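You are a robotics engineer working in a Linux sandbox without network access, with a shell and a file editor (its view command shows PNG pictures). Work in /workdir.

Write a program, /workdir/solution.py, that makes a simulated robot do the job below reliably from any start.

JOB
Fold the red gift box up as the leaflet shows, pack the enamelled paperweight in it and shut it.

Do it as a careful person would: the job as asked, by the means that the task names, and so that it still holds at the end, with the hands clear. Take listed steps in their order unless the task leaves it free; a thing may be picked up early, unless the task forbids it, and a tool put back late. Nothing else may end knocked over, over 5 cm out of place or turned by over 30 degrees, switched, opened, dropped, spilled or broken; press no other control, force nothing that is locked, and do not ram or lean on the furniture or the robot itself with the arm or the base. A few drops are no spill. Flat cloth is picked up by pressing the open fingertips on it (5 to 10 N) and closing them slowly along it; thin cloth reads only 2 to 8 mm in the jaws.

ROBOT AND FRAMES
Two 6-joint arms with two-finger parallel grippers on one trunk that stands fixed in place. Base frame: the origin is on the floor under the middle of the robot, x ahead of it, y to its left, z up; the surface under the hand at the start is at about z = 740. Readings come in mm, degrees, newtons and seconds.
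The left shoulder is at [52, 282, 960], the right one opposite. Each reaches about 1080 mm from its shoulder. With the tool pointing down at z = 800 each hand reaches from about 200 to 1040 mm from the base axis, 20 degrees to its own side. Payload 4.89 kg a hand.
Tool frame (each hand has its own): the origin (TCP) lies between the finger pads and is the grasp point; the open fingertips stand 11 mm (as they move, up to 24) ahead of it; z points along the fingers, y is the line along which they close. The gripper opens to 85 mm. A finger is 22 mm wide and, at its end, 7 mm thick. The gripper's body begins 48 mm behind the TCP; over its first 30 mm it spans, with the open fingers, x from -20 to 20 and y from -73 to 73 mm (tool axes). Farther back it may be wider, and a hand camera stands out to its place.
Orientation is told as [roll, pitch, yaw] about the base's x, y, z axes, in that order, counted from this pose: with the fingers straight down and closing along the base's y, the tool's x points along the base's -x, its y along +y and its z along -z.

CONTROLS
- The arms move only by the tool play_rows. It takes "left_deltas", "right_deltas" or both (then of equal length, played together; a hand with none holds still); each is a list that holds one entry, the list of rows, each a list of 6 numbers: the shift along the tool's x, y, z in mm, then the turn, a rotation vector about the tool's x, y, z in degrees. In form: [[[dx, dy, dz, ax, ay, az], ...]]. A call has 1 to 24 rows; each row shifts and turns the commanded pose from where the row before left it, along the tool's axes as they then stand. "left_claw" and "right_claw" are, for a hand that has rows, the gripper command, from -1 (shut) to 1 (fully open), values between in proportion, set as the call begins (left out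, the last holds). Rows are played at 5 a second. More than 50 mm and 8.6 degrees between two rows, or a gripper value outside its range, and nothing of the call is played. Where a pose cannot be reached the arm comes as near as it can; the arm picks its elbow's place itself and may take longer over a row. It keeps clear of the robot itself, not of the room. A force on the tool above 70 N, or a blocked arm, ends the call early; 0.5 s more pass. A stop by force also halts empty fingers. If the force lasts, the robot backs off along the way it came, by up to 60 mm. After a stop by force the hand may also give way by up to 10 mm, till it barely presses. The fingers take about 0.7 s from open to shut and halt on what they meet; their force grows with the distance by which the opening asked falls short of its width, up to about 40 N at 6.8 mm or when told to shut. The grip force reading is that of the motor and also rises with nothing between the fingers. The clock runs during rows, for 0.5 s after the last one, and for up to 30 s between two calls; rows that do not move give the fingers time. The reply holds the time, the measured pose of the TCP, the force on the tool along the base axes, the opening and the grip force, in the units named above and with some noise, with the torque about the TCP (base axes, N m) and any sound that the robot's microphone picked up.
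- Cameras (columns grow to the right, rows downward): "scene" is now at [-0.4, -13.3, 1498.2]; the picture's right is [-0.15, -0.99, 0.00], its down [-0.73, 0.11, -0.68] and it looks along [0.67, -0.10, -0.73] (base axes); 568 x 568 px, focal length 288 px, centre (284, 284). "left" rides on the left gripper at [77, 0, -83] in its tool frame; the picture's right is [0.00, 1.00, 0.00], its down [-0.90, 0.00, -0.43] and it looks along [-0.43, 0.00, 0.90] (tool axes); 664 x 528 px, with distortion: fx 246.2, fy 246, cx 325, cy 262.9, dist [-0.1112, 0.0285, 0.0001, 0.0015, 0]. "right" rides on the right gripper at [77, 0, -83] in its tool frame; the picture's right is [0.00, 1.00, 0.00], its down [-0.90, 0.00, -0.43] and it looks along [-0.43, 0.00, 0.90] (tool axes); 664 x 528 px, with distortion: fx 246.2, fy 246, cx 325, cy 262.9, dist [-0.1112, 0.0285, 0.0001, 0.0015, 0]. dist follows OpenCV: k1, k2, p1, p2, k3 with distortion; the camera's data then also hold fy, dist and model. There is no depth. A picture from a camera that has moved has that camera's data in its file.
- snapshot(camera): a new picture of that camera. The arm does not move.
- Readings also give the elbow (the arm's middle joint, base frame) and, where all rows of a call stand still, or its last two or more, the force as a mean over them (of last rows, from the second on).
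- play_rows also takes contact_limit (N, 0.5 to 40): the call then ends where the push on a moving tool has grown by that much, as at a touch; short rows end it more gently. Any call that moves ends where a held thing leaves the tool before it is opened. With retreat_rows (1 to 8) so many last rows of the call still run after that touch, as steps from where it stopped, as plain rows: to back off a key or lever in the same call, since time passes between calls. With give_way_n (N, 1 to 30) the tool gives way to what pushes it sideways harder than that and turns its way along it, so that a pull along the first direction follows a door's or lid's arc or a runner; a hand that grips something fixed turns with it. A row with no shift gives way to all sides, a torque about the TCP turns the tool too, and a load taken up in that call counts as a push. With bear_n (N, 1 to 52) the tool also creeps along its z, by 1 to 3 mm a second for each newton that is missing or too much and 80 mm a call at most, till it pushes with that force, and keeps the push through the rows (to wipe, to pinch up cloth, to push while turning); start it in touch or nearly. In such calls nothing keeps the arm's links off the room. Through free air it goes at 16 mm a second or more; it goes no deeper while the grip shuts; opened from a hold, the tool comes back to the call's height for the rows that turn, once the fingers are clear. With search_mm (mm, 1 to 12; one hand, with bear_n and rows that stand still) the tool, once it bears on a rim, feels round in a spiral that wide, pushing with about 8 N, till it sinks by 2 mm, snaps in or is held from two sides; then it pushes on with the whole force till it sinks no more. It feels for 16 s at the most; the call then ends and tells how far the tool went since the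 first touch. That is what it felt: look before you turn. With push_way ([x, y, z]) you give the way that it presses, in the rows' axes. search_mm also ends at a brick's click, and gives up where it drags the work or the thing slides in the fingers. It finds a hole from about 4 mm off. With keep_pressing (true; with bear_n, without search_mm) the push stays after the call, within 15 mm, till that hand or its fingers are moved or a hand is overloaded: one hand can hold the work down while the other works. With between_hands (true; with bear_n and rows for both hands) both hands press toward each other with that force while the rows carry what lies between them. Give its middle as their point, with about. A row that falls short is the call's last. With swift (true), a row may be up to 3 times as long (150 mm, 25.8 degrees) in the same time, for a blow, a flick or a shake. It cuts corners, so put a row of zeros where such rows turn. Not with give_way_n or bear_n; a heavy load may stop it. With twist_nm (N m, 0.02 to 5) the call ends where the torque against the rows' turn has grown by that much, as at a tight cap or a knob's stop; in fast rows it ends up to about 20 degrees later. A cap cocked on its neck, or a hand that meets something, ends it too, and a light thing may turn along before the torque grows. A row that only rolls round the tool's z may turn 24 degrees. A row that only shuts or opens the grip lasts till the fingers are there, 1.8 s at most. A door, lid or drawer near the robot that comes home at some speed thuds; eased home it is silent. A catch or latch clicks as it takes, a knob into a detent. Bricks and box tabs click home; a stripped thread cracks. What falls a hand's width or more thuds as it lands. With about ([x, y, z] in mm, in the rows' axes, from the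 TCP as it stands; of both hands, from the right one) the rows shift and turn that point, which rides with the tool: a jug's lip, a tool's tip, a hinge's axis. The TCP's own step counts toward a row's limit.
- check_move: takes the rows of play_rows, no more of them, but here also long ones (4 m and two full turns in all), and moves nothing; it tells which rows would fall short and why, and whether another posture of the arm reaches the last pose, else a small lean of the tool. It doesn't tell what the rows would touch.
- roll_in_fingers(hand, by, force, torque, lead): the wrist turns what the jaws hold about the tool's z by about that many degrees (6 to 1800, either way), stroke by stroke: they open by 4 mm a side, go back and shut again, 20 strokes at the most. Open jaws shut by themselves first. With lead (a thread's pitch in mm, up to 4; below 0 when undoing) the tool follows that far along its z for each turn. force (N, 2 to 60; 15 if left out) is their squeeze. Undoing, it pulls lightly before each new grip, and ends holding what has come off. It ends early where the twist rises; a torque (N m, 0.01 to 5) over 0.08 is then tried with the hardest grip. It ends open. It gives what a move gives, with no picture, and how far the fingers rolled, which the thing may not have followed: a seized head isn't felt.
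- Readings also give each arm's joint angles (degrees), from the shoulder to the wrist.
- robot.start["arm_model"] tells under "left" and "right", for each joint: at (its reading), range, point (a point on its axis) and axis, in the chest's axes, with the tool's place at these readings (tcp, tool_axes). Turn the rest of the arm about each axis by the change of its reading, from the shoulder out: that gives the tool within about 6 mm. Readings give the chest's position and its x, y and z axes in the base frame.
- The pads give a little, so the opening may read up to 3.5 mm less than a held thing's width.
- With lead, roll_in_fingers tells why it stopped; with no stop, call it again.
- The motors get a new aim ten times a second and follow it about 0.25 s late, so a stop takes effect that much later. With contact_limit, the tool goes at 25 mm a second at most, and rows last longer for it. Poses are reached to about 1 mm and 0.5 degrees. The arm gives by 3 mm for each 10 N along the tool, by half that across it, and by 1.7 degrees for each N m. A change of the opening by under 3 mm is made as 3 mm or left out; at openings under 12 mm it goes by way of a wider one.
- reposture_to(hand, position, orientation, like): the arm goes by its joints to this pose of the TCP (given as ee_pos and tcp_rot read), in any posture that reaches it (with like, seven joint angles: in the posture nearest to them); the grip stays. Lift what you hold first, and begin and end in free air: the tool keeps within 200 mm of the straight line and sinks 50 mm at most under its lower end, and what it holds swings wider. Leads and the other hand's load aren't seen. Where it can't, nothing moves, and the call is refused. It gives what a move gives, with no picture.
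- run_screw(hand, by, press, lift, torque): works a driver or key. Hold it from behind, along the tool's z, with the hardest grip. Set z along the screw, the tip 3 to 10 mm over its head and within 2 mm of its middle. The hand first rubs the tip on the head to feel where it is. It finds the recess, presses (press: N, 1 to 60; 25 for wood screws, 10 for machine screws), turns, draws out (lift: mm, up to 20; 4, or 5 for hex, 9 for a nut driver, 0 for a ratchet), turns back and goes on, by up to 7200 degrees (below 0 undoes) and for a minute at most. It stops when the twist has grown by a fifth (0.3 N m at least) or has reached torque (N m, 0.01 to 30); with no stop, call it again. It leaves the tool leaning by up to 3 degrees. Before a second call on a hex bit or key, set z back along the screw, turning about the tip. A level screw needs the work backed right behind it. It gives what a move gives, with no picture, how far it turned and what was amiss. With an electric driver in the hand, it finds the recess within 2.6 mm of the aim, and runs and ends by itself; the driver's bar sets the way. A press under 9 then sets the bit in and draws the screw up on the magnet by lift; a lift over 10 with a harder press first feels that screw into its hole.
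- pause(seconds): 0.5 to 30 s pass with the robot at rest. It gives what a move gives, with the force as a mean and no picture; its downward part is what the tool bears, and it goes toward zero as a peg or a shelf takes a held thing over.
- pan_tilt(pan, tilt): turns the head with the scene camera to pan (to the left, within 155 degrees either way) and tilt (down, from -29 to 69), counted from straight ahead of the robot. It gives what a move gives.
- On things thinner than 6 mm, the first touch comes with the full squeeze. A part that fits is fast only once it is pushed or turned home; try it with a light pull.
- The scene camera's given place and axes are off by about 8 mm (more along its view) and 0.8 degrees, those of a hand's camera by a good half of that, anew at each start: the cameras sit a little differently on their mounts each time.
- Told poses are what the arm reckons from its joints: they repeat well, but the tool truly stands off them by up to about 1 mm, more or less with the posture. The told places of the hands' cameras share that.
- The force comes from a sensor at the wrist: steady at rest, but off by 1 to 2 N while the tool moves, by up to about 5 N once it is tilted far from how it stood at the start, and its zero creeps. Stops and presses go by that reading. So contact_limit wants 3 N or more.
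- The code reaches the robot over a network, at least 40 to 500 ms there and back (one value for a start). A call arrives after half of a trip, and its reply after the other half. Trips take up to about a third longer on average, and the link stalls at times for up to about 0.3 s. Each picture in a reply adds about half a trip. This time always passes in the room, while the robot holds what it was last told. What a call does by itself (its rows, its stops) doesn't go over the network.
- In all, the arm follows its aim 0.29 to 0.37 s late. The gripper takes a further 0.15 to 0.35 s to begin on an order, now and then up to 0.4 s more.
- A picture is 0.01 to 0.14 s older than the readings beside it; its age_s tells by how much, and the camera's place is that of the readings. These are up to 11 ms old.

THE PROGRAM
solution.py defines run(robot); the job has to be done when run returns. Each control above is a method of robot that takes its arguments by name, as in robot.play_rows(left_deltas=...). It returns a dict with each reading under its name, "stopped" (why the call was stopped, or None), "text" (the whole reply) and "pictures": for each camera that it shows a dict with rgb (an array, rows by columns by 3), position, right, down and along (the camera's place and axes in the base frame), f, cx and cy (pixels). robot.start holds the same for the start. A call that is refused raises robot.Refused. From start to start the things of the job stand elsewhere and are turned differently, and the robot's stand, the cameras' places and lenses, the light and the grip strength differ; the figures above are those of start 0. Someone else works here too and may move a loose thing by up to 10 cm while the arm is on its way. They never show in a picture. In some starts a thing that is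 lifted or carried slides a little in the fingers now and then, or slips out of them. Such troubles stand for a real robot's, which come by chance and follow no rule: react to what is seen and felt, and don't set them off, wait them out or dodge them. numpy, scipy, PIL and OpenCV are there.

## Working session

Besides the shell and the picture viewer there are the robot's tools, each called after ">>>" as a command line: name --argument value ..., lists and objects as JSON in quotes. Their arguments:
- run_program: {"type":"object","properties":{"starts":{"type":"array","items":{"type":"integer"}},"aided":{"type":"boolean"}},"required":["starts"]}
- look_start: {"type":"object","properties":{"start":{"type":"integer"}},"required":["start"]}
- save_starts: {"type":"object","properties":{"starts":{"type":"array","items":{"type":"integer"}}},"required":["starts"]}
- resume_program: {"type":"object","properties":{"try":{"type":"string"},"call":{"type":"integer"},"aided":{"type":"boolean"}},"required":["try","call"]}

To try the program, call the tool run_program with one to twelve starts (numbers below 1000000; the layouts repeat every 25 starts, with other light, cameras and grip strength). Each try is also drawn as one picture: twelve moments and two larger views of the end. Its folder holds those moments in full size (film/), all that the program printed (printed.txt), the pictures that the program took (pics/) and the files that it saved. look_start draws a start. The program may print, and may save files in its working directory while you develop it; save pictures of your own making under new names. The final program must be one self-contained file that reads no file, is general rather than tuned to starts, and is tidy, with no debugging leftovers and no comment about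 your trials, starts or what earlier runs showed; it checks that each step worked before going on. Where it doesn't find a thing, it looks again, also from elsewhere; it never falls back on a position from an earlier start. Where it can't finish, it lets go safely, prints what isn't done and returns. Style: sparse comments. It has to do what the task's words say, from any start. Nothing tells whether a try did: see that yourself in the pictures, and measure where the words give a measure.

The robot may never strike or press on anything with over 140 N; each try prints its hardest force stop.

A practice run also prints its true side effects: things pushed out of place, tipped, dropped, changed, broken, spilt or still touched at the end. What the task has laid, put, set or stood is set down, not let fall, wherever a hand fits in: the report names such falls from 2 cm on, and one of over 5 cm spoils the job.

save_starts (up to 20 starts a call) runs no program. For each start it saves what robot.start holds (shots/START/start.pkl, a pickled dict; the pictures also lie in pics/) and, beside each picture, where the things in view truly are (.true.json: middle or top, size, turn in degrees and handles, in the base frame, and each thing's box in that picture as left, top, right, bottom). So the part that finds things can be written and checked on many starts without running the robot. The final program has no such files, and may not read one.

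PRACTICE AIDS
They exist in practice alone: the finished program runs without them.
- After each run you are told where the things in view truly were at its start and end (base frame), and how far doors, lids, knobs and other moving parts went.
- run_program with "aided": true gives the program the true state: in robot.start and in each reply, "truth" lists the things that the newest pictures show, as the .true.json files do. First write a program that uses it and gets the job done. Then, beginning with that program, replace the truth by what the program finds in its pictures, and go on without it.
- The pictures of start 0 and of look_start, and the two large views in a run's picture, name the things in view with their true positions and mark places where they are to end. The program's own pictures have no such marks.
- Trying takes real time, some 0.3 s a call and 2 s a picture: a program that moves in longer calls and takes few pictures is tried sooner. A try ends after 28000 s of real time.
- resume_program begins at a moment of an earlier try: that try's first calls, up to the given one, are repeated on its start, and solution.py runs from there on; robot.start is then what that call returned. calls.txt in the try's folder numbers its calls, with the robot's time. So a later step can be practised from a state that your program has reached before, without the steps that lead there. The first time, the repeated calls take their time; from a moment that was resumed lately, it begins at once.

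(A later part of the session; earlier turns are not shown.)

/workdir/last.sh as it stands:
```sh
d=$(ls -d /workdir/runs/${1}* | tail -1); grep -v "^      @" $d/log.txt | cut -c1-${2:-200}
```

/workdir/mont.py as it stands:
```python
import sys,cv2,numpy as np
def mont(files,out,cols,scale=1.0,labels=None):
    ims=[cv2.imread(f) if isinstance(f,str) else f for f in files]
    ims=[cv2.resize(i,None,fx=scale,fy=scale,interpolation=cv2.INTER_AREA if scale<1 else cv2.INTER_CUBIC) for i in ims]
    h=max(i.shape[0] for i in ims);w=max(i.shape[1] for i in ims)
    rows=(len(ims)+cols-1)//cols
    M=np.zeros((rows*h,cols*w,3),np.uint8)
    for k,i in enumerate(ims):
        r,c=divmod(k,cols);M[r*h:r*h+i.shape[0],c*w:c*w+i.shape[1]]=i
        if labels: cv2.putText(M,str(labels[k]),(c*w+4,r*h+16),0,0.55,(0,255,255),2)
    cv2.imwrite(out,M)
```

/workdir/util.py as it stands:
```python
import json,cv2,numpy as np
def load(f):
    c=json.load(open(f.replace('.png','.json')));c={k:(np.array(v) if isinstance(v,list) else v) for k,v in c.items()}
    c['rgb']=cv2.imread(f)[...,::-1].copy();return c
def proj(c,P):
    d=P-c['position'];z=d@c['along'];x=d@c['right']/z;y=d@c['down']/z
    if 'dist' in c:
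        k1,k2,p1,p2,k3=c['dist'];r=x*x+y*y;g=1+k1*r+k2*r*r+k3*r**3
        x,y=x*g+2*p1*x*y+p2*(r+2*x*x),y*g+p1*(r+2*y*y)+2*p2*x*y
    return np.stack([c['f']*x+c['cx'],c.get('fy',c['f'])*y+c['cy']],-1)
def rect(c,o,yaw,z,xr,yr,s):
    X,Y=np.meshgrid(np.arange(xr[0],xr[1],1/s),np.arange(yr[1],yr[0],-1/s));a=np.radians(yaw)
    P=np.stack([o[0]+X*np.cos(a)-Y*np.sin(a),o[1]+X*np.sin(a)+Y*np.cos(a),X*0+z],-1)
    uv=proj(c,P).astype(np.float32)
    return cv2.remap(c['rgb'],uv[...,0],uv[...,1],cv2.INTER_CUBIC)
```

```bash
cd /workdir; cat src/f_job.py
```

```text
# ---------------------------------------------------------------- the job

Crease = namedtuple('Crease', 'length radius push over dwell least aim')
CREASES = {'side': Crease(43.3, 34, 15, 154, 10, 78, 87),
           'wing': Crease(35.5, 28, 15, 160, 3, 85, 92),
           # The flap is left underbent: its spring against the front wall keeps the lid shut.
           'flap': Crease(35.5, 28, 22, 103, 5, 46, 57)}
ROLL = ('front wall', 'wall top', 'inner wall')
COVER = ('back wall', 'lid', 'flap', 'wing+', 'wing-')


class Job:
    def __init__(self, robot):
        self.robot, self.arms = robot, Arms(robot)
        self.mounts = {name: np.zeros(6) for name in MOUNT_ERROR}
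        self.box = self.table = self.pin = None
        self.angles, self.loose, self.done = {}, set(), []
        self.floor = {hand: 0.0 for hand in SIGN}
        self.height = HOVER

    def agenda(self):
        sides = ['side-', 'side+'] if not self.box or abs(wrap(self.box.yaw)) < 90 else ['side+', 'side-']
        return [task for task in ['find'] + sides + AFTER_SIDES if task not in self.done]

    def do(self, task):
        kind = task.rstrip('+-')
        if kind == 'find':
            self.find()
        else:
            self.make_room()
            {'side': self.crease, 'wing': self.crease, 'flap': self.crease, 'front ear': self.fold_ear,
             'back ear': self.fold_ear, 'front wall': self.roll_front, 'back wall': self.raise_back,
             'pack': self.pack, 'shut': self.shut}[kind](task)
        self.done.append(task)

    # ---- looking

    def view(self, camera):
        return View(camera, self.robot.snapshot(camera=camera)['pictures'][camera], self.mounts[camera])

    def outlooks(self):
        """Views of the table, each from somewhere else."""
        self.park()
        yield self.view('scene')
        pan, tilt = self.robot.start['head pan, tilt']
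        for aside in (25, -25):
            self.robot.pan_tilt(pan=pan + aside, tilt=tilt)
            view = self.view('scene')
            self.robot.pan_tilt(pan=pan, tilt=tilt)
            yield view
        for hand, k in SIGN.items():
            self.arms.settle(hand, np.array([600, 100 * k, TABLE + 320, 180, -10, 0]), opening=85)
            view = self.view(hand)
            self.park()
            yield view

    def locate(self, view, shift=128, twist=40):
        """The box in a view, sought ever farther from where it was; None if too little of it shows."""
        state = self.angles, self.loose
        for attempts in (lambda: [fit_box([view], self.box, *state, spans=spans) for spans in ((5, 3, 2), (12, 6, 3, 2))],
                         lambda: [search_box(view, self.box, *state, shift, twist)]):
            (hits, share), box = max(((agreement(view, box, *state), box) for box in attempts()),
                                     key=lambda item: np.prod(item[0]))
            if hits >= 28 and share > 0.75:
                return box
        return None

    def look(self, hand, tolerance=20):
        """Correct the box's place with a hand's camera; while it is pinned, a poor view may pass."""
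        view = self.view(hand)
        seen = self.locate(view)
        if seen:
            expected, self.box = self.box, seen
            if seen.gap(expected) > tolerance:
                raise Trouble('the box has moved')
        elif self.pin is None:
            raise Trouble('the box is not seen where it should be')
        return view

    def survey(self):
        for view in self.outlooks():
            seen = self.locate(view) or self.locate(view, 200, 180)
            if seen:
                self.box = seen
                self.table = Table(view if view.name == 'scene' else self.view('scene'), seen)
                return
        raise Trouble('the box is not to be seen')

    def find(self):
        """Find the blank, and use its known outline to calibrate all three cameras."""
        for mount in self.mounts.values():
            mount[:] = 0
        self.box = next(filter(None, (find_blank(view, TABLE) for view in self.outlooks())), None)
        if not self.box:
            raise Trouble('the blank is not to be seen')
        scene, views = self.view('scene'), []
        rough = fit_box([scene], self.box, {})
        for hand, k in SIGN.items():
            for offset in [(-20, 90 * k, 130, *leaning(90 * k, 20)), (-10, 0, 140, 180, 0, 0),
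                           (-50, -70 * k, 160, -90 * k, 0, 0), (-90, 20 * k, 180, 180, -15, 0)]:
                pose = np.r_[self.box.world(MIDDLE), 0, 0, 0] + offset
                while not 170 < posture(hand, pose)[1] < 780:
                    pose[:2] += 0.05 * ([500, 150 * k] - pose[:2])
                self.arms.settle(hand, pose, opening=85)
                views.append(self.view(hand))
                self.box = search_box(views[-1], self.box, {}, (), 64, 5)
            self.park()
        scene.mount[:3] = scene.axes @ (self.box.world(MIDDLE) - rough.world(MIDDLE))
        self.box = fit_box(views + [scene], self.box, {}, calibrate=True, spans=(16, 10, 6, 3, 2))
        if min(agreement(view, self.box, {})[1] for view in views + [scene]) < 0.85:
            raise Trouble('the views of the blank disagree')
        self.table = Table(scene, self.box)

    # ---- getting about

    def let_go(self):
        self.pin = None
        for hand in sorted(SIGN, key=lambda hand: -self.arms.measured(hand)[2]):
            if 1.5 < self.arms.width(hand) < 8:
                self.arms.grip(hand, 30)
            self.arms.rise(hand, self.height)

    def park(self):
        self.let_go()
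        for hand, k in SIGN.items():
            spot = np.array([430, 400 * k, TABLE + 290, 180 - 60 * k, 0, 0])
            if np.linalg.norm(self.arms.aim[hand][:3] - spot[:3]) > 20:
                clear = at_height(self.arms.aim[hand], self.arms.aim[hand][2] - TABLE + 25)
                self.arms.settle(hand, clear, at_height(spot, max(clear[2] - TABLE, 290)), spot)

    def step_aside(self, hand):
        x, y, _ = self.box.world(MIDDLE)
        k = SIGN[hand]
        if k * (self.arms.aim[hand][1] - y) < 270:
            self.arms.settle(hand, np.array([x - 50, y + 290 * k, TABLE + self.height + 20, 180 - 60 * k, 0, 0]))

    def hover(self, hand, spot, opening=0):
        self.arms.rise(hand, self.height)
        self.arms.settle(hand, at_height(self.box.pose(*spot), self.height), opening=opening)
        return self.look(hand)

    def hold(self, hand, spot, force):
        """Pin the card with shut fingertips; the push stays while the other hand works."""
        self.hover(hand, spot)
        pose = self.box.pose(*spot)
        self.arms.descend(hand, pose + [0, 0, 16, 0, 0, 0])
        before = self.arms.force(hand)
        self.arms.move(hand, pose + [0, 0, 9, 0, 0, 0], step=4)
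        self.arms.bear(hand, force, keep_pressing=True)
        strain = (self.arms.force(hand) - before)[:2]
        self.arms.bear(hand, force, self.arms.aim[hand] + np.r_[0.25 * strain, 0, 0, 0, 0], keep_pressing=True)
        if (self.arms.force(hand) - before)[2] < force / 2 or abs(self.arms.measured(hand)[2] - pose[2] - 6) > 7:
            raise Trouble('the holding hand found no firm card')

    def take_station(self, task, force=40):
        """Set one hand to hold the box and the other over its work."""
        station = max(stations(task, self.box.yaw),
                      key=lambda way: leeway(self.table, way, self.box.origin[None, :2], self.box.yaw)[0])
        if self.pin is None or not np.allclose(self.pin, station.hold, atol=3):
            self.let_go()
            self.step_aside(station.worker)
            self.hold(OTHER[station.worker], station.hold, force)
            self.pin = station.hold
        self.hover(station.worker, station.spots[0])
        return station

    # ---- moving the box to where both hands reach it

    def make_room(self):
        tasks = self.agenda()

        def spare(place):
            return best_leeway(self.table, tasks[0], place.origin[None, :2], place.yaw)[0]

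        for _ in range(5):
            if spare(self.box) >= 5:
                return
            ends = [end for end in ENDS if self.angles.get('side' + end, 0) > 70]
            if ends:
                goal = choose_place(self.table, self.box, self.angles, tasks, range(-20, 21, 5))
            else:
                goal = choose_place(self.table, self.box, self.angles, tasks[:1], [self.box.yaw])
            if spare(goal) < spare(self.box) + 5:
                break
            self.let_go()
            if ends:
                self.carry(goal, ends)
            else:
                self.slide(goal)
        if spare(self.box) < -15:
            raise Trouble('there is no room to work')

    def slide(self, goal):
        """Draw the flat blank toward a place with a fingertip; it follows only part of the way."""
        shift = self.box.local(goal.origin)
        way = shift / np.linalg.norm(shift)
        start = MIDDLE + 25 * way
        finish = start + min(np.linalg.norm(shift) / 0.6, 90) * way
        hand, tool = max(((hand, leaning(180 - 50 * k - self.box.yaw, lean)) for hand, k in SIGN.items() for lean in (0, 25)),
                         key=lambda option: min(reach(option[0], self.box.pose(*p, *option[1])) for p in (start, finish)))
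        self.step_aside(OTHER[hand])
        self.hold(hand, (*start, *tool), 12)
        self.arms.bear(hand, 12, self.arms.aim[hand] + np.r_[self.box.axes @ (finish - start), 0, 0, 0], step=8)
        self.arms.rise(hand, self.height)
        self.box = self.box.child(*0.6 * (finish - start)[:2], 0)
        self.look(hand, tolerance=np.inf)

    def carry(self, goal, ends):
        hand, grip, way = plan_carry(self.table, self.box, goal, self.angles, ends)
        self.step_aside(OTHER[hand])
        self.hover(hand, grip, opening=30)
        self.arms.descend(hand, self.box.pose(*grip))
        self.arms.grip(hand, 0)
        if not 1.5 < self.arms.width(hand) < 8:
            self.arms.grip(hand, 30)
            raise Trouble('the fingers missed the side wall')
        try:
            blocked = self.arms.move(hand, *(place.pose(*grip) + [0, 0, 1.5, 0, 0, 0] for place in [self.box] + way),
                                     step=15, carrying=True, contact_limit=12)
        finally:
            x, y, _, azimuth, _, _ = self.arms.measured(hand)
            self.box = Place(x, y, wrap(azimuth - grip[3]), TABLE).child(-grip[0], 0, 0)
            self.arms.grip(hand, 30)
        if blocked:
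            raise Trouble('the box met something')
        self.arms.rise(hand, self.height)
        self.look(hand, tolerance=60)

    # ---- folding

    def lift_edge(self, hand, at, length, push, top):
        """Press a fingertip against a flat panel's cut edge and lift the panel by friction.

        at(u, z) is the pose with the finger's face u out from the hinge and its end z above the table."""
        arms = self.arms
        outward = at(1, 0)[:3] - at(0, 0)[:3]

        def height():
            return arms.measured(hand)[2] - TABLE

        arms.descend(hand, at(length + 6, 10))
        free = arms.force(hand)
        arms.move(hand, at(length + 6, -2), step=4, rest=2)
        if (arms.force(hand) - free)[2] > 2.5:
            self.floor[hand] = height()
        skim = self.floor[hand] + 1.0
        u, z, pressure = length + 2, skim + 0.3, 0.0
        arms.move(hand, at(length + 6, z), at(u, z), step=3, rest=1)
        while pressure < push - 1.5:
            if u < length - 14:
                raise Trouble('the fingertip found no edge')
            z += np.clip(skim - height(), -0.7, 0.7)
            u -= np.clip(0.3 * (push - pressure), 0.5, 2)
            arms.move(hand, at(u, z), rest=1)
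            pressure = (arms.force(hand) - free) @ outward
        hinge = u + 0.3 * pressure - length
        arms.move(hand, *(at(hinge + (length - 0.3 * push) * c + 1.2 * s, z + (length - 0.4 * push) * s + 1.2 * (1 - c))
                          for c, s in map(cs, np.arange(3.5, top + 0.1, 3.5))))
        lifted = np.linalg.norm(arms.force(hand) - free) > 4
        c, s = cs(top)
        arms.move(hand, at(length * c + 8, length * s + 8), at(length + 7, length * s + 8))
        if not lifted:
            raise Trouble('the edge slipped off the fingertip')

    def see_angle(self, hand, *names):
        """Look down on panels that were just bent and note their angles."""
        self.arms.rise(hand, self.height)
        self.loose.update(names)
        view = self.look(hand)
        for name in names:
            self.angles[name], _ = read_angle(view, self.box, self.angles, name, name, np.arange(0, 140, 1.5))
        self.loose.difference_update(names)

    def crease(self, name):
        """Bend a side, a wing or the flap far over, so that it springs back to where it belongs."""
        crease = CREASES[name.rstrip('+-')]
        station = self.take_station(name)
        hand, length, (x, y, outward) = station.worker, crease.length, PANELS[name][1]
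        hinge = self.box.child(x, y, outward)

        def at(u, z):
            return hinge.pose(u + 11, 0, z, station.spots[0][3] - outward)

        def against(angle):
            c, s = cs(angle)
            if angle <= 90:
                return at((length - 1) * c + s, max(1.4 + (length - 1) * (s - 1) + crease.radius, 2))
            return at(crease.radius * c + 1.35 * s, 1.4 + crease.radius * s - 1.35 * c)

        angle, over = self.angles.get(name, 0), crease.over
        self.loose.add(name)
        if angle < 12:
            self.lift_edge(hand, at, length, crease.push, 50)
            self.angles[name] = 20
        elif angle > 35:
            over = min(over + 0.7 * (crease.aim - angle), 166)
        self.arms.move(hand, at(length + 7, 40), at(length + 7, 4))
        self.arms.move(hand, *map(against, np.arange(over, 13, -7.5)[::-1]), rest=2)
        self.arms.pause(crease.dwell)
        self.arms.move(hand, *map(against, np.arange(over, min(over / 2, 75) - 10, -15)))
        self.angles[name] = crease.aim
        if name.startswith('side'):
            self.angles.update({ear + name[-1]: -19 for ear in ('front ear', 'back ear')})
        self.see_angle(hand, name)
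        if self.angles[name] < crease.least:
            raise Trouble(f'it stands at only {self.angles[name]:.0f} degrees')

    def fold_ear(self, name):
        hand = self.take_station(name).worker
        s, k, side = ENDS[name[-1]], SIGN[hand], 'side' + name[-1]

        def at(x, y, z=7):
            return self.box.pose(s * x, k * y, z, 180)

        self.arms.descend(hand, at(142, 66))
        self.loose.add(name)
        # Halfway the finger slides upward, which lifts the ear's corner over the slots in the base.
        sweep = [(132, 75), (122, 82), (112, 95), (100, 105), (85, 104), (70, 97), (58, 87), (52, 77),
                 (55, 68, 14), (58, 60, 21), (58, 53, 21), (57, 44, 14), (60, 35), (67.5, 28.7)]
        if self.arms.move(hand, *(at(*p) for p in sweep), rest=2, contact_limit=12):
            self.arms.move(hand, self.arms.aim[hand] + np.r_[self.box.axes @ [0, 10 * k, 5], 0, 0, 0], step=4)
            raise Trouble('it caught on something')
        self.arms.pause(4)
        self.arms.move(hand, at(54, 33), at(42, 41), at(38, 41), step=15)
        self.angles[name] = 90
        self.see_angle(hand, side, name)
        if self.angles[name] < 72:
            raise Trouble(f'it stands at only {self.angles[name]:.0f} degrees')
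        if hand == LEFT and self.angles[side] < 86:
            outside = self.box.pose(s * 120, 0, 25, 180)
            self.arms.move(hand, at_height(outside, self.height))
            self.arms.descend(hand, outside)
            self.arms.move(hand, self.box.pose(s * 102.5, 0, 25, 180), step=10, rest=8)
            self.arms.move(hand, outside, step=10)
            self.see_angle(hand, side)

    def roll_front(self, task):
        """Raise the front wall, roll it over the ears and press its tabs home."""
        arms, hand = self.arms, self.take_station(task).worker

        def face(y, z):
            return self.box.pose(0, y - 11, z, -90)

        def inner_tip(y, z):
            c, s = cs(25)
            return self.box.pose(0, y - 21 * c, z - 21 * s - 1, 180, 0, -25)

        def outer_tip(y, opening, lean=0):
            c, s = cs(lean)
            return self.box.pose(0, y + opening / 2 * c, 9 + opening / 2 * s - short_tips(opening), 180, 0, -lean)

        self.loose.update(ROLL)
        if 'front wall' not in self.angles:
            self.lift_edge(hand, lambda u, z: face(-92.5 - u, z), 55, 13, 46)
            arms.move(hand, face(-154.5, 4), rest=1)
            arms.move(hand, *(face(*p) for p in [(-144, 3), (-141, 12), (-130, 29), (-116, 46), (-98.5, 60), (-82.5, 67),
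                                                 (-62, 71), (-45, 72), (-33, 69), (-25, 60), (-22, 49)]), step=6, rest=4)
            arms.move(hand, face(-34, 75), face(-69, 76), face(-114, 70), step=20)
            self.angles.update(zip(ROLL, (42, 41, 2)))
        arms.clicks = 0
        arms.settle(hand, inner_tip(-125, 66), opening=42)
        arms.move(hand, *(inner_tip(*p) for p in [(-95, 66), (-75, 70), (-52, 72), (-36, 66), (-22, 51), (-17, 40), (-17, 28)]),
                  step=6, rest=2)
        for opening, lean in [(38, 10), (32, 0), (25, 0)]:
            arms.move(hand, outer_tip(-58, opening, lean), step=5, opening=opening, rest=2)
        for _ in range(8):
            width = arms.width(hand)
            if width < 10.5:
                break
            arms.move(hand, outer_tip(-58.5, max(width - 6, 8)), step=3, opening=max(width - 12, 0), rest=4)
        arms.move(hand, outer_tip(-68, 30), opening=30, rest=3)
        arms.rise(hand, 70)
        for x in (0, 50, -50):
            arms.settle(hand, self.box.pose(x, -52, 62, 180), opening=0)
            arms.move(hand, self.box.pose(x, -52, 48, 180), self.box.pose(x, -52, 39, 180), step=3, rest=3)
            arms.rise(hand, 62)
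            if arms.clicks >= 2:
                break
        else:
            raise Trouble('the tabs did not click home')
        self.angles.update(zip(ROLL, (90, 88, 92)))
        self.angles.update({kind + end: 90 for kind in ('side', 'front ear') for end in ENDS})
        self.loose.difference_update(ROLL)
        arms.rise(hand, self.height)
        self.look(hand)

    def raise_back(self, task):
        """Lift the cover by its flap, then push it forward to crease the back wall."""
        arms, hand = self.arms, self.take_station(task).worker

        def flap(wall, lid, slope):
            y, z = [56.5, 1.35] + np.array([cs(wall), cs(wall + lid), cs(slope)]).T @ [43.1, 103.4, 16.5]
            return self.box.pose(0, y, z, 180, 0, 90 - slope)

        def face(y, z):
            return self.box.pose(0, y + 11, z, 90)

        self.loose.update(COVER)
        if self.angles.get('back wall', 0) < 12:
            arms.move(hand, flap(0, 0, 75) + np.r_[self.box.axes @ [0, 8, 40], 0, 0, 0], opening=36, rest=1)
            arms.descend(hand, flap(0, 0, 75), careful_from=55)
            arms.grip(hand, 0)
            if not 1.5 < arms.width(hand) < 8:
                arms.grip(hand, 36)
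                raise Trouble('the fingers missed the flap')
            self.height, self.angles['back wall'] = 180, 25
            arms.move(hand, *(flap(*p) for p in [(0, 12, 83), (0, 25, 90), (15, 25, 98), (30, 25, 105), (45, 25, 110),
                                                 (60, 25, 115)]), step=8, rest=2, carrying=True)
            arms.move(hand, flap(50, 25, 115), flap(40, 22, 112), flap(32, 18, 108), step=15, rest=1)
            arms.grip(hand, 50)
            arms.rise(hand, 180)
        arms.move(hand, face(235, 175), face(215, 120), face(215, 60), opening=0)
        arms.move(hand, *(face(*p) for p in [(175, 62), (158, 85), (126, 108), (95, 120), (60, 122), (42, 122)]), step=12)
        arms.pause(5)
        arms.move(hand, face(70, 122), face(130, 105), face(170, 80), face(205, 90), step=25)
        self.angles.update({'back wall': 45, 'lid': 8})
        view = self.hover(hand, (-30, 235, 0, 180))
        self.angles['back wall'], self.angles['lid'] = match_cover(view, self.box, self.angles)
        if self.angles['back wall'] < 35:
            raise Trouble('the cover sank back')

    # ---- packing

    def on_floor(self, weight):
        """The same place on what lies under it: the table or the bottom of the box."""
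        inside = (np.abs(self.box.local(weight.origin)[:2]) < [91, 56]).all()
        return Place(*weight.origin[:2], weight.yaw, TABLE + CARD * inside)

    def pack(self, task):
        """Lay the paperweight before the box, look at both again, then lift it in."""
        anywhere = Place(650, 0, 0, TABLE)
        weight = next(filter(None, (find_weight(view, self.table, anywhere, 520) for view in self.outlooks())), None)
        if not weight:
            raise Trouble('the paperweight is not to be seen')
        before = max((self.box.child(x, -140, 0) for x in (0, 30, 60)),
                     key=lambda place: min(self.table.support(place.origin), self.table.clearance(place.origin) - 30, 50))
        if self.on_floor(weight).origin[2] == TABLE:
            weight = self.shift_weight(weight, before)
        self.hover(RIGHT, (0, -40, 0, 180), opening=75)
        self.shift_weight(weight, self.on_floor(self.box.child(0, 1, 0)))
        view = self.hover(RIGHT, (0, -20, 0, 180), opening=85)
        seen = find_weight(view, self.table, self.on_floor(self.box), 60)
        if not seen or (np.abs(self.box.local(seen.world([[65, 0, 0], [-65, 0, 0]])))[:, :2] > [78, 17]).any():
            raise Trouble('the paperweight does not lie in the middle of the box')

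    def pick(self, hand, weight, grip):
        """Home in on the paperweight and grip it across its middle; returns where it lay."""
        arms = self.arms
        for height, shift in ((HOVER, 130), (60, 130), (45, 24)):
            arms.settle(hand, at_height(weight.pose(*grip), max(height, 41 + grip[2])), opening=75)
            seen = find_weight(self.view(hand), self.table, self.on_floor(weight), shift)
            if not seen:
                raise Trouble('the paperweight is not seen where it should be')
            seen = self.on_floor(Place(*seen.origin[:2], weight.yaw + wrap(2 * (seen.yaw - weight.yaw)) / 2, TABLE))
            if seen.gap(weight) > 40:
                raise Trouble('the paperweight has moved')
            weight = seen
        arms.move(hand, at_height(weight.pose(*grip), 45), opening=64, rest=1)
        arms.descend(hand, weight.pose(*grip), careful_from=45)
        arms.grip(hand, 0)
        if not 37 < arms.width(hand) < 46:
            arms.grip(hand, 75)
            raise Trouble('the fingers missed the paperweight')
        return weight

    def shift_weight(self, weight, goal):
        """Carry the paperweight just above the table, and higher only across the front wall."""
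        arms = self.arms
        hand, grip, flip = choose_grip(weight, goal)
        self.step_aside(OTHER[hand])
        weight = self.pick(hand, weight, grip)
        start, end = weight.pose(*grip), goal.child(0, 0, flip).pose(*grip)
        (x, y, _), (x2, y2, _) = self.box.local([weight.origin, goal.origin])
        if goal.origin[2] > weight.origin[2]:
            way = [(x, y, 12), (x, y, 12), (x2, -92, 12)] + [(x2, -92, 53)] * 3 + [(x2, y2, 53)] * 2
        else:
            way = [(x, y, 12), (x, min(y, y2), 12), (x2, y2, 12)]
        way = [np.r_[self.box.world(np.add(spot, [0, 0, grip[2]])), (start if k < 2 else end)[3:]] for k, spot in enumerate(way)]
        arms.move(hand, *way, step=20, carrying=True)
        if not self.set_down(hand, end):
            arms.move(hand, *way[::-1], step=20, carrying=True)
            self.set_down(hand, start)
            raise Trouble('something is in the way of the paperweight')
        return goal

    def set_down(self, hand, pose):
        """Lower the paperweight and let go, unless it lands too early."""
        arms = self.arms
        if arms.width(hand) < 30:
            raise Trouble('the paperweight slipped out')
        arms.move(hand, pose - [0, 0, 3, 0, 0, 0], step=5, contact_limit=4, carrying=True)
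        if arms.measured(hand)[2] > pose[2] + 17:
            return False
        arms.grip(hand, 60)
        arms.rise(hand, 110)
        return True

    # ---- shutting

    def cover_finger(self, y, z):
        """Left hand, open and leaning: its upper finger at (y, z), its lower one behind the back wall."""
        (c, s), short = cs(35), short_tips(60)
        return self.box.pose(0, y + 33.5 * c - short * s, z - 33.5 * s - short * c, 180, 0, 35)

    def ajar(self, angle):
        c, s = cs(angle)
        return self.cover_finger(6.5, 41 + 50 * s / c + (1.35 + 3.5 * abs(cs(angle - 35)[1])) / c)

    def swing_cover(self):
        def on_lid(wall, lid, out, clear=0):
            (c, s), (c2, s2) = cs(wall), cs(wall + lid)
            off = clear + 1.35 + 3.5 * abs(cs(145 - wall - lid)[1])
            return self.cover_finger(56.5 + 43.1 * c + out * c2 + off * s2, 1.35 + 43.1 * s + out * s2 - off * c2)

        wall, lid = self.angles['back wall'], self.angles['lid']
        self.arms.settle(LEFT, on_lid(wall, lid, 120, 50), on_lid(wall, lid, 88, 20), opening=60)
        path = [(wall, lid, 88), (60, 13, 88), (75, 15, 88), (88, 17, 88), (90, 30, 80), (90, 43, 62)]
        self.arms.move(LEFT, *(on_lid(max(w, wall), max(a, lid), out) for w, a, out in path), self.ajar(42), step=10, rest=1)

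    def tuck_flap(self):
        """Push the flap in behind the front wall while the lid comes down; tells whether it stayed there."""
        arms = self.arms

        def face(y, z):
            return self.box.pose(0, y - 10.9, z - 1.5, -90, 0, -8)

        arms.settle(RIGHT, face(-85, 66), step=15)
        arms.move(LEFT, self.ajar(30), step=6, rest=1)
        arms.move(RIGHT, *(face(*p) for p in [(-70, 66), (-66, 63), (-62, 58), (-56, 54), (-50, 52), (-43.5, 51.5)]), step=4, rest=1)
        arms.move(LEFT, *map(self.ajar, (25, 20, 16, 12)), step=2, rest=2)
        arms.move(RIGHT, face(-56, 54), face(-62, 90), step=10)
        arms.move(RIGHT, self.box.pose(0, -62, 105, 180))
        view = self.view(RIGHT)
        overhang = sample(view.redness, view.project(self.box.world(np.linspace([-70, -65, 45], [-15, -65, 45], 20))))
        return np.median(overhang) < RED

    def shut(self, task):
        """The left hand swings the cover over, the right tucks the flap in and presses the lid down."""
        arms = self.arms
        self.take_station(task, force=25)
        self.swing_cover()
        self.pin = None
        arms.settle(RIGHT, self.box.pose(0, -70, 62, *leaning(-90, 30)), step=15)
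        for _ in range(3):
            if self.angles['back wall'] + self.angles['lid'] > 160 or self.tuck_flap():
                break
            arms.move(RIGHT, self.box.pose(0, -110, 105, -90, 0, -8))
            arms.move(LEFT, self.ajar(42), step=6)
        else:
            self.leave_cover(42)
            raise Trouble('the flap will not go in')
        arms.move(LEFT, self.ajar(8), step=2)
        arms.settle(RIGHT, self.box.pose(0, -62, 105, -90, 0, -8), self.box.pose(0, -38, 70, -90, 0, -8))
        arms.move(RIGHT, self.box.pose(0, -36, 48, -90, 0, -8), step=3, rest=3)
        arms.move(RIGHT, self.box.pose(0, -38, 60, -90, 0, -8), self.box.pose(0, -80, 130, -90, 0, -8), step=15)
        self.angles['flap'] = 90
        self.leave_cover(8)
        if self.angles['back wall'] + self.angles['lid'] < 174:
            self.angles['flap'] = 50
            raise Trouble('the lid stands open')

    def leave_cover(self, angle):
        """Take the left hand off the lid and see where that comes to rest."""
        for y, z, step in ((8, 8, 5), (120, 110, 20)):
            self.arms.move(LEFT, self.ajar(angle) + np.r_[self.box.axes @ [0, y, z], 0, 0, 0], step=step)
        self.arms.rise(LEFT, self.height)
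        self.step_aside(LEFT)
        self.arms.pause(3)
        view = self.hover(RIGHT, (-70, -40, 0, 180), opening=85)
        self.angles['back wall'], self.angles['lid'] = match_cover(view, self.box, self.angles)


def run(robot):
    job = Job(robot)
    failures = []
    while job.agenda():
        task = job.agenda()[0]
        try:
            if failures[-1:] == [task] and task != 'find':
                job.survey()
            job.do(task)
        except (Trouble, robot.Refused) as trouble:
            print(f'{task}: {trouble}')
            failures.append(task)
            if failures.count(task) > 4:
                print('Not done:', ', '.join(job.agenda()))
                break
    try:
        job.park()
    except (Trouble, robot.Refused) as trouble:
        print(f'The hands could not be parked: {trouble}')
```

```bash
cd /workdir; ./last.sh 043_start9 260 | sed 's/| true/|/' | head -40; echo; ./last.sh 043_start12 220 | sed 's/| true.*//' | tail -32; echo; ./last.sh 043_start17 260 | sed 's/| true.*//' | head -40
```

```text
   calib {'scene': [10.2, -3.6, 4.0, -0.3, -0.5, -0.2], 'left': [3.1, 3.7, 2.6, -0.5, 0.1, -0.4], 'right': [-1.4, 1.6, 2.8, 0.2, 0.3, -0.2]} err[0.8 0.3]-0.2 edge 449
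* find [0.0-46] box[791. 109.]44 est  | 
* side- [45.8-100] box[792. 111.]44 est s-=63 | s-=88 fe-=-15 be-=-15
     l24:179/0.98 d1 err[1.2 0.8]0.1 ; r31:152/0.99 d1 err[0.8 1.7]0.1 ; r46:137/0.96 d3 err[2.3 2.1]0.6
side-: it stands at only 63 degrees
   survey [792. 110.] 44 err[1.4 0.9]-0.1
* side- [110.9-150] box[791. 110.]44 est s-=64 | s-=95 fe-=-42 be-=-42
     l52:137/0.77 d0 err[1.2 0.7]0.0 ; r59:99/0.89 d2 err[0.5 2. ]-0.2 ; r65:119/0.82 d1 err[-0.1  1.9]-0.0
side-: it stands at only 64 degrees
   survey [792. 110.] 44 err[0.5 0.4]-0.3
* side- [161.1-165] box[792. 110.]44 est s-=64 | s-=95 fe-=-42 be-=-42
     l71:138/0.73 d0 err[0.5 0.4]-0.1
side-: the box is not seen where it should be
   survey [792. 110.] 44 err[0.5 0.4]-0.3
* side- [169.4-173] box[792. 110.]44 est s-=64 | s-=95 fe-=-42 be-=-42
     l75:137/0.73 d0 err[0.5 0.4]-0.1
side-: the box is not seen where it should be
   survey [792. 110.] 44 err[0.4 0.3]-0.3
* side- [177.9-182] box[792. 110.]44 est s-=64 | s-=95 fe-=-42 be-=-42
     l79:137/0.74 d0 err[0.4 0.3]-0.1
side-: the box is not seen where it should be
Not done: side-, side+, front ear+, front ear-, back ear+, back ear-, front wall, wing+, wing-, flap, back wall, pack, shut

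* pack [623.0-684] box[398.   2.]17 est  
     r325:52/1.00 d3 err[ 1.  -1.4]0.4 ; r342:54/1.00 d0 err[ 0.9 -1.3]0.5
   carry [398.   2.]17 -> [400.   0.]0       @343 r [-134.5 -217.8  199.1] F[-0.  -0.1 -0.1] w85 
got [396.   1.]17
* shut [684.1-694] box[396.   1.]17 est l=12 
     l345:57/0.88 d3 err[-0.7 -1.8]0.0
shut: the left hand met something on its way down
   survey [398.  -1.] 18 err[ 0.5 -4.1]0.8
   carry [398.  -1.]18 -> [376. 120.]0       @352 l [ 92.7  -0.4 180.2] F[-1.5  0.6  0.2] w30 
got [396.   1.]17
* shut [702.0-710] box[396.   1.]17 est l=12 
     l353:53/1.00 d5 err[-0.8 -1.6]-0.3
shut: the left hand met something on its way down
   survey [398.  -1.] 18 err[ 0.5 -4.1]0.7
   carry [398.  -1.]18 -> [376. 120.]0       @359 l [ 91.9   0.1 181. ] F[-0.9  0.5  0.3] w30 
got [396.   1.]17
* shut [715.4-723] box[396.   1.]17 est l=12 
     l360:52/1.00 d5 err[-0.7 -1.7]-0.2
shut: the left hand met something on its way down
   survey [398.  -1.] 18 err[ 0.5 -3.9]0.7
   carry [398.  -1.]18 -> [376. 120.]0       @366 l [ 91.9  -1.1 180.2] F[-1.2  0.2  0.3] w30 
got [396.   1.]17
* shut [728.6-736] box[396.   1.]17 est l=12 
     l367:53/1.00 d4 err[-1.1 -1.8]-0.1
shut: the left hand met something on its way down
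   survey [398.  -1.] 18 err[ 0.5 -4.2]0.9
   carry [398.  -1.]18 -> [376. 120.]0       @373 l [ 90.9  -0.9 180.5] F[-0.8  0.4  0.2] w30 
got [397.   1.]17
* shut [741.9-750] box[397.   1.]17 est l=12 
     l374:55/1.00 d6 err[-0.5 -1.4]-0.3
shut: the left hand met something on its way down
Not done: shut

   calib {'scene': [11.0, 4.3, -27.2, -0.6, 0.8, -0.6], 'left': [0.6, -0.0, -0.1, 0.1, -0.1, -0.3], 'right': [-1.9, 1.2, 1.5, -0.0, 0.3, 0.1]} err[ 0.7 -1. ]-0.0 edge 191
* find [0.0-43] box[361. 123.]-38 est  
* side- [43.4-65] box[361. 123.]-38 est  
     r25:202/0.98 d0 err[ 1.3 -0.7]0.1 ; l32:152/0.98 d1 err[ 0.6 -0.6]-0.2
side-: left hand out of reach, approached as far as the arm can: row 1 (row 1: the arm would meet the robot's body; short by 3.0 mm and 0.0 degrees)
   survey [361. 123.] -38 err[ 0.9 -1.1]-0.0
* side- [76.7-99] box[361. 123.]-38 est  
     r43:187/0.98 d1 err[ 1.8 -1.1]0.0 ; l50:134/0.99 d1 err[ 0.9 -0.5]-0.2
side-: left hand out of reach, approached as far as the arm can: row 3 (row 3: the arm would meet the robot's body; short by 4.0 mm and 0.0 degrees)
   survey [361. 122.] -38 err[ 1.1 -1.1]-0.0
* side- [109.9-133] box[361. 123.]-38 est  
     r61:186/0.97 d0 err[ 1.2 -1.1]-0.1 ; l68:134/0.99 d1 err[ 0.8 -0.6]-0.2
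side-: left hand out of reach, approached as far as the arm can: row 4 (row 4: the arm would meet the robot's body; short by 3.0 mm and 0.0 degrees)
   survey [361. 122.] -38 err[ 1.2 -1. ]-0.0
* side- [143.3-164] box[361. 123.]-38 est  
     r79:182/0.98 d1 err[ 1.4 -1.2]-0.1 ; l86:133/1.00 d1 err[ 0.9 -0.6]-0.2
side-: left hand out of reach, approached as far as the arm can: row 3 (row 3: the arm would meet the robot's body; short by 3.0 mm and 0.0 degrees)
   survey [361. 122.] -38 err[ 1.1 -1.1]-0.0
* side- [174.7-196] box[361. 123.]-38 est  
     r97:188/0.98 d1 err[ 1.7 -1.2]-0.1 ; l104:134/0.99 d2 err[ 0.5 -0.2]-0.2
side-: left hand out of reach, approached as far as the arm can: row 3 (row 3: the arm would meet the robot's body; short by 3.0 mm and 0.0 degrees)
Not done: side-, side+, front ear+, front ear-, back ear+, back ear-, front wall, wing+, wing-, flap, back wall, pack, shut
```

View /workdir/start0/pics/000_scene.png

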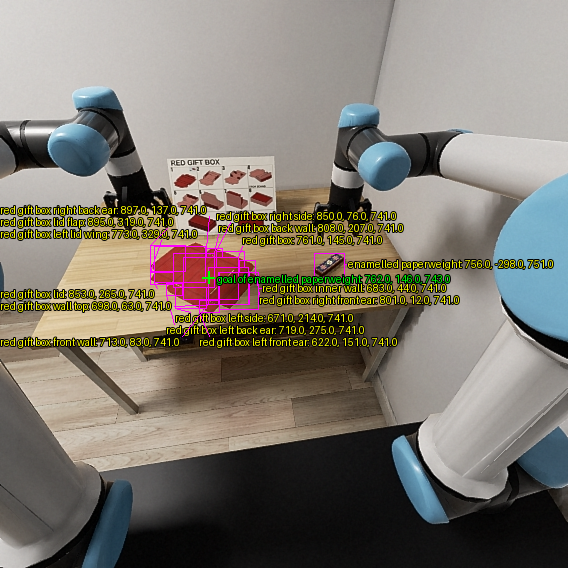

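```bash
cd /workdir; ls tmp pics | head -80; cat tmp/ov.py; cat show.py; tail -25 runs/043_start17/log.txt | cut -c1-200; grep -n "@" runs/043_start12/log.txt | tail -32 | cut -c1-200
```

```text
pics:

tmp:
a.png
b.png
col.py
grip.pkl
m.png
ov.py
t1.py
t2.py
t3.py
t4.py
t5.py
t6.py
t7.py
tables.pkl
top.py
import sys,glob,pickle,json
sys.path.insert(0,'/workdir')
src=''.join(open(f).read() for f in sorted(glob.glob('/workdir/src/[a-f]_*.py')))
exec(src)
from util import load
from mont import mont
def get(run,n):
    d=glob.glob(f'/workdir/runs/{run}*')[0]
    k=pickle.load(open(f'{d}/look_{int(n):03d}.pkl','rb'))
    for f in sorted(glob.glob(d+'/pics/*.png')):
        if k['camera'] in f:
            j=json.load(open(f.replace('.png','.json')))
            if np.linalg.norm(np.array(j['position'])-k['position'])<0.05: best=f
    c=load(best)
    return View(k['camera'],c,k['mounts'][k['camera']]),Place(*k['box'],TABLE),k,best
def draw(view,box,angles,loose,sc=1.5):
    im=cv2.resize(np.uint8(view.rgb[...,::-1]),None,fx=sc,fy=sc)
    points,normals=silhouette(view,box,angles,loose)
    px=view.project(box.world(points))
    hits=np.abs(find_edges(view,px,normals,2.5))<2.5
    misses=(sample(view.clear,px-3*normals,0)>0.5)|(sample(view.redness,px+4*normals)>RED)
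    for p,h,m in zip(px,hits,misses):
        cv2.circle(im,tuple(np.int32((p+.5)*sc)),2,(0,255,0) if h else (255,0,255) if m else (255,255,0),-1)
    return im
if __name__=='__main__':
    ims=[]
    for n in sys.argv[2].split(','):
        v,b,k,f=get(sys.argv[1],n); print(f,agreement(v,b,k['angles'],k['loose']),{a:round(x) for a,x in k['angles'].items()},k['loose'])
        ims.append(draw(v,b,k['angles'],k['loose'],1.5 if ',' not in sys.argv[2] else 1.1))
    mont(ims,'/workdir/tmp/a.png',min(2,len(ims)),1.0)
    for sp in ((5,3,2),(12,6,3,2)):
        nb=fit_box([v],b,k['angles'],k['loose'],spans=sp); print(b.local(nb.origin).round(1),round(nb.yaw-b.yaw,1),agreement(v,nb,k['angles'],k['loose']))
import sys,glob
from mont import *
d=sorted(glob.glob('/workdir/runs/*'))[-1] if sys.argv[1]=='-' else glob.glob(f'/workdir/runs/{sys.argv[1]}*')[0]
f=sorted(glob.glob(d+'/pics/*.png'))
sel=sys.argv[2] if len(sys.argv)>2 else '3:'
f=eval(f'f[{sel}]') if ':' in sel else [f[int(i)] for i in sel.split(',')]
cols=int(sys.argv[3]) if len(sys.argv)>3 else 3
sc=float(sys.argv[4]) if len(sys.argv)>4 else 0.8
mont(f,'/workdir/tmp/a.png',min(cols,len(f)),sc,[x.split('/')[-1][:-4] for x in f])
side-: left hand out of reach, approached as far as the arm can: row 3 (row 3: the arm would meet the robot's body; short by 3.0 mm and 0.0 degrees)
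      @90 l [-151.1   -0.9  129.7] F[ 0.2  0.4 -0.9] w0 
      @91 r [ 24.9  -2.1 113.3] F[-0.1  0.8 -1.7] w0 
      @92 l [-117.4  259.7  290.5] F[-0.3  0.4 -0.6] w0 
      @93 r [ 378.9 -367.3  289. ] F[-1.  -0.3 -0.6] w0 
   survey [361. 122.] -38 err[ 1.1 -1.1]-0.0
      @95 l [-218.   241.6  149.9] F[-0.3  0.   0.4] w0 
      @96 r [ 24.1  -0.2 130.8] F[-0.3  1.3 -1.5] w0 
      @98 r [25.2  0.3 60.4] F[-0.1  1.3 -0.9] w0 
      @99 r [25.3  0.1 16.2] F[ 0.6  1.5 -1.4] w0 
      @100 r [25.2  0.3  8.6] F[-0.1  1.6 -1.2] w0 
      @101 r [25.2  0.4  7. ] F[-2.4 -6.3 33.9] w0 
      @102 r [25.2  0.4  7. ] F[-1.8 -1.4 39.9] w0 
      @103 l [-152.8   -0.4  130.3] F[-0.2 -0.1 -0.1] w0 
      @105 l [-151.9   -0.6   59.9] F[-0.4  0.  -0.4] w0 
      @106 l [-151.7   -0.7   10.5] F[-0.1 -0.1 -0.5] w0 
      @107 l [-151.5   -0.6    5.6] F[-0.1 -0.1  0.3] w0 
* side- [174.7-196] box[361. 123.]-38 est  | true 
     r97:188/0.98 d1 err[ 1.7 -1.2]-0.1 ; l104:134/0.99 d2 err[ 0.5 -0.2]-0.2
side-: left hand out of reach, approached as far as the arm can: row 3 (row 3: the arm would meet the robot's body; short by 3.0 mm and 0.0 degrees)
Not done: side-, side+, front ear+, front ear-, back ear+, back ear-, front wall, wing+, wing-, flap, back wall, pack, shut
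      @108 r [ 25.1  -0.5 112.9] F[ 0.4  1.8 -2.1] w0 
      @109 l [-151.     0.8  130.2] F[-0.   0.4 -0.4] w0 
      @110 l [-119.   260.8  288.8] F[ 0.2  0.1 -0.3] w0 
      @111 r [ 378.2 -368.3  290.2] F[-0.8 -0.5 -0.2] w0 
303:      @337 r [1.1 1.1 7.4] F[ 0.3 -0.3 -1.1] w42 pw[400.   4. 755.]
304:      @338 r [1.1 1.1 7. ] F[-0.1 -0.5  0.6] w60 
305:      @339 r [  0.7   1.4 109.7] F[ 0.  -0.2  0.2] w60 
306:      @340 r [  0.7   1.4 179.7] F[-0.1 -0.4 -0.3] w60 
307:      @341 r [  0.  -19.8 180. ] F[-0.3 -0.1  0.3] w85 
311:   carry [398.   2.]17 -> [400.   0.]0       @343 r [-134.5 -217.8  199.1] F[-0.  -0.1 -0.1] w85 
312:      @344 l [ 91.1  -0.7 180.1] F[-1.2  0.3 -0.2] w30 
313:      @346 l [92.7  1.  59.8] F[-0.4 -0.1  0.1] w30 
314:      @347 l [93.5  0.5 16.8] F[-1.   0.3  1.5] w30 
319:      @348 l [ 92.8   0.6 179.8] F[-1.2 -0.1 -0.6] w30 
320:      @349 l [148.7 371.6 290.3] F[-1.5 -0.7 -0.4] w30 
321:      @350 r [ -84.4 -393.6  290.6] F[-0.3  0.2 -0.2] w85 
323:   carry [398.  -1.]18 -> [376. 120.]0       @352 l [ 92.7  -0.4 180.2] F[-1.5  0.6  0.2] w30 
324:      @354 l [91.6  0.3 59.7] F[-1.   0.1  0.6] w30 
325:      @355 l [92.2 -0.4 18.3] F[-0.7  0.   1.8] w30 
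330:      @356 l [ 91.7  -0.1 179.6] F[-1.3 -0.5 -1. ] w30 
331:      @357 l [146.2 372.1 290.6] F[-1.3 -0.6  0. ] w30 
333:   carry [398.  -1.]18 -> [376. 120.]0       @359 l [ 91.9   0.1 181. ] F[-0.9  0.5  0.3] w30 
334:      @361 l [91.4 -0.5 60. ] F[-1.1 -0.8  0.6] w30 
335:      @362 l [92.1 -1.1 18.3] F[-1.  -0.6  1.3] w30 
340:      @363 l [ 91.9  -0.8 179.6] F[-1.  -0.2 -0.4] w30 
341:      @364 l [146.7 372.6 290.6] F[-1.7 -0.7  0.4] w30 
343:   carry [398.  -1.]18 -> [376. 120.]0       @366 l [ 91.9  -1.1 180.2] F[-1.2  0.2  0.3] w30 
344:      @368 l [92.2  0.9 60.1] F[-1.  -0.6  1.1] w30 
345:      @369 l [92.2  1.1 18.7] F[-0.4  0.1  1. ] w30 
350:      @370 l [ 92.6   1.2 179.5] F[-1.1 -0.1 -0.7] w30 
351:      @371 l [147.4 372.5 290.4] F[-1.2 -1.2  0.1] w30 
353:   carry [398.  -1.]18 -> [376. 120.]0       @373 l [ 90.9  -0.9 180.5] F[-0.8  0.4  0.2] w30 
354:      @375 l [91.4  0.3 60. ] F[-1.   0.1  0.3] w30 
355:      @376 l [92.   0.1 18.2] F[-0.4  0.3  1.2] w30 
361:      @377 l [ 91.9  -0.1 180.2] F[-0.9 -0.2 -0.3] w30 
362:      @378 l [145.6 372.7 290. ] F[-1.6 -0.7  0.4] w30 
```

```bash
cd /workdir; ls runs/043_start9/ runs/043_start9/pics | head -80; grep "@" runs/043_start9/log.txt | head -50 | cut -c1-200
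```

```text
runs/043_start9/:
calls.txt
film
film.png
log.txt
look_024.pkl
look_031.pkl
look_046.pkl
look_052.pkl
look_059.pkl
look_065.pkl
look_071.pkl
look_075.pkl
look_079.pkl
pics
printed.txt
solution.py
state_find_0.pkl
state_side-_111.pkl
state_side-_161.pkl
state_side-_169.pkl
state_side-_178.pkl
state_side-_46.pkl

runs/043_start9/pics:
000_left.json
000_left.png
000_right.json
000_right.png
000_scene.json
000_scene.png
004_scene.json
004_scene.png
005_scene.json
005_scene.png
007_left.json
007_left.png
010_left.json
010_left.png
012_left.json
012_left.png
015_left.json
015_left.png
019_right.json
019_right.png
021_right.json
021_right.png
024_right.json
024_right.png
026_right.json
026_right.png
030_left.json
030_left.png
040_right.json
040_right.png
060_right.json
060_right.png
066_scene.json
066_scene.png
068_left.json
068_left.png
077_right.json
077_right.png
085_right.json
085_right.png
090_scene.json
090_scene.png
092_left.json
092_left.png
094_scene.json
094_scene.png
096_left.json
096_left.png
098_scene.json
098_scene.png
100_left.json
100_left.png
      @5 l [ 46.9 123.  128.4] F[-0.4  0.3 -0.3] w85 pw[971. -43. 751.]
      @7 l [ -7.   51.2 139.9] F[-0.1  0.2 -0.3] w85 
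      @9 l [-84.1  27.1 161. ] F[ 0.1  0.2 -0.3] w85 
      @11 l [-51.8 121.2 179.7] F[-0.1 -0.1  0. ] w85 
      @13 l [-55.1 457.8 288.9] F[-0.5 -0.4 -0.1] w85 
      @14 r [-76.6  -6.5 130. ] F[-0.3  0.6  0.3] w85 
      @16 r [-44.   47.1 140.7] F[ 0.1 -0.1  0. ] w85 
      @18 r [-45.5 112.3 159.6] F[ 0.7  0.  -0.2] w85 
      @20 r [-78.6  91.5 179.9] F[1.1 0.7 0. ] w85 
      @22 r [-609.3 -125.7  289.7] F[ 0.5  0.2 -0.3] w85 
      @23 l [ 25.    0.  131.1] F[-0.7  0.4 -0.8] w0 
      @25 l [26.  -0.5 59.9] F[ 0.   0.  -0.4] w0 
      @26 l [26.  -0.3 16.3] F[-0.4  0.2 -0.3] w0 
      @27 l [24.5 -0.4  8.6] F[-0.3  0.3 -0.4] w0 
      @28 l [24.5 -0.5  6.7] F[-7.8  8.5 31.7] w0 
      @29 l [24.5 -0.4  6.6] F[-4.3  2.3 40.6] w0 
      @30 r [-151.7   -1.6  130.8] F[-0.2  0.5  0.1] w0 
      @32 r [-152.3   -0.1   59.9] F[0.1 0.2 0.8] w0 
      @33 r [-152.6   -0.3    9.7] F[ 0.4 -0.1  0.6] w0 
      @34 r [-152.2   -0.1   -0.2] F[-1.1  0.3  4.6] w0 
      @35 r [-148.3    0.1    1.2] F[-0.1  0.5  0.4] w0 
      @36 r [-146.1    0.1    1.1] F[-1.2  0.   0.2] w0 
      @37 r [-146.     0.1    1.1] F[-7.2  0.1  1.9] w0 
      @38 r [-145.8    0.1    1. ] F[-15.    2.5   5.5] w0 
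      @39 r [-132.    -0.2   31.9] F[-10.5   1.3   6.1] w0 s-=47
      @40 r [-152.6   -0.2   41.4] F[0.9 0.2 0.2] w0 s-=19
      @41 r [-153.2    0.1    4.4] F[0.4 0.7 0.3] w0 
      @42 r [-74.7  -0.3  21.5] F[-11.1   1.   10. ] w0 s-=146 fe-=-24 be-=-24
      @44 r [-111.7   -0.1   34.7] F[1.  0.7 0.2] w0 s-=88 fe-=-15 be-=-15
      @45 r [-111.7    0.1  130. ] F[ 0.6  0.2 -0.1] w0 
      @47 l [ 21.6  -0.  109.7] F[-0.6  0.1 -1.5] w0 
      @48 l [-57.4 459.7 289.9] F[-0.5 -0.5  0.4] w0 
      @49 r [-617.1 -112.8  288.7] F[ 0.4  0.3 -0.1] w0 
      @51 l [ 23.7   0.6 127.8] F[-0.3  0.6 -0.7] w0 
      @53 l [25.  -1.  60.4] F[-0.6  0.4 -0.5] w0 
      @54 l [25.6 -0.7 16.3] F[-0.6  0.3 -0.5] w0 
      @55 l [25.1  0.2  9.5] F[-0.2  0.2 -0.7] w0 
      @56 l [25.4  0.2  7.1] F[-8.   8.1 31.9] w0 
      @57 l [25.4  0.2  7. ] F[-3.   3.9 39. ] w0 
      @58 r [-151.3   -1.6  131.1] F[0.2 0.2 0.2] w0 
      @60 r [-153.    -0.3    3.6] F[0.5 0.1 0.6] w0 
      @61 r [-71.8  -0.6  15.6] F[-7.2  1.1 11.1] w0 s-=157 fe-=-62 be-=-62
      @63 r [-113.7   -0.3   32.8] F[0.7 0.4 0.2] w0 s-=95 fe-=-42 be-=-42
      @64 r [-113.9    0.1  129.5] F[0.3 0.3 0. ] w0 
      @66 l [ 24.3  -0.3 109.3] F[-0.2 -0.1 -1.5] w0 
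      @67 l [-61.3 458.8 288.5] F[-0.6 -0.4  0.1] w0 
      @68 r [-612.7 -120.3  291.1] F[ 0.1  0.6 -0.2] w0 
      @70 l [ 25.9   1.1 128.1] F[-0.6  0.6 -0.9] w0 
      @72 l [-60.5 461.  288.2] F[-0.6 -0.5 -0.1] w0 
      @74 l [ 26.    0.8 130. ] F[-0.4  0.1 -0.8] w0 
```

```bash
cd /workdir; python3 tmp/ov.py 043_start9 46,65
```

```text
/workdir/runs/043_start9/pics/060_right.png (np.int64(137), np.float64(0.9647887323943662)) {'side-': 87, 'front ear-': -19, 'back ear-': -19} {'side-'}
/workdir/runs/043_start9/pics/085_right.png (np.int64(119), np.float64(0.8206896551724138)) {'side-': 87, 'front ear-': -19, 'back ear-': -19} {'side-'}
[ 0. -0.  0.] 0.0 (np.int64(119), np.float64(0.815068493150685))
[0. 0. 0.] 0.0 (np.int64(119), np.float64(0.8206896551724138))
```

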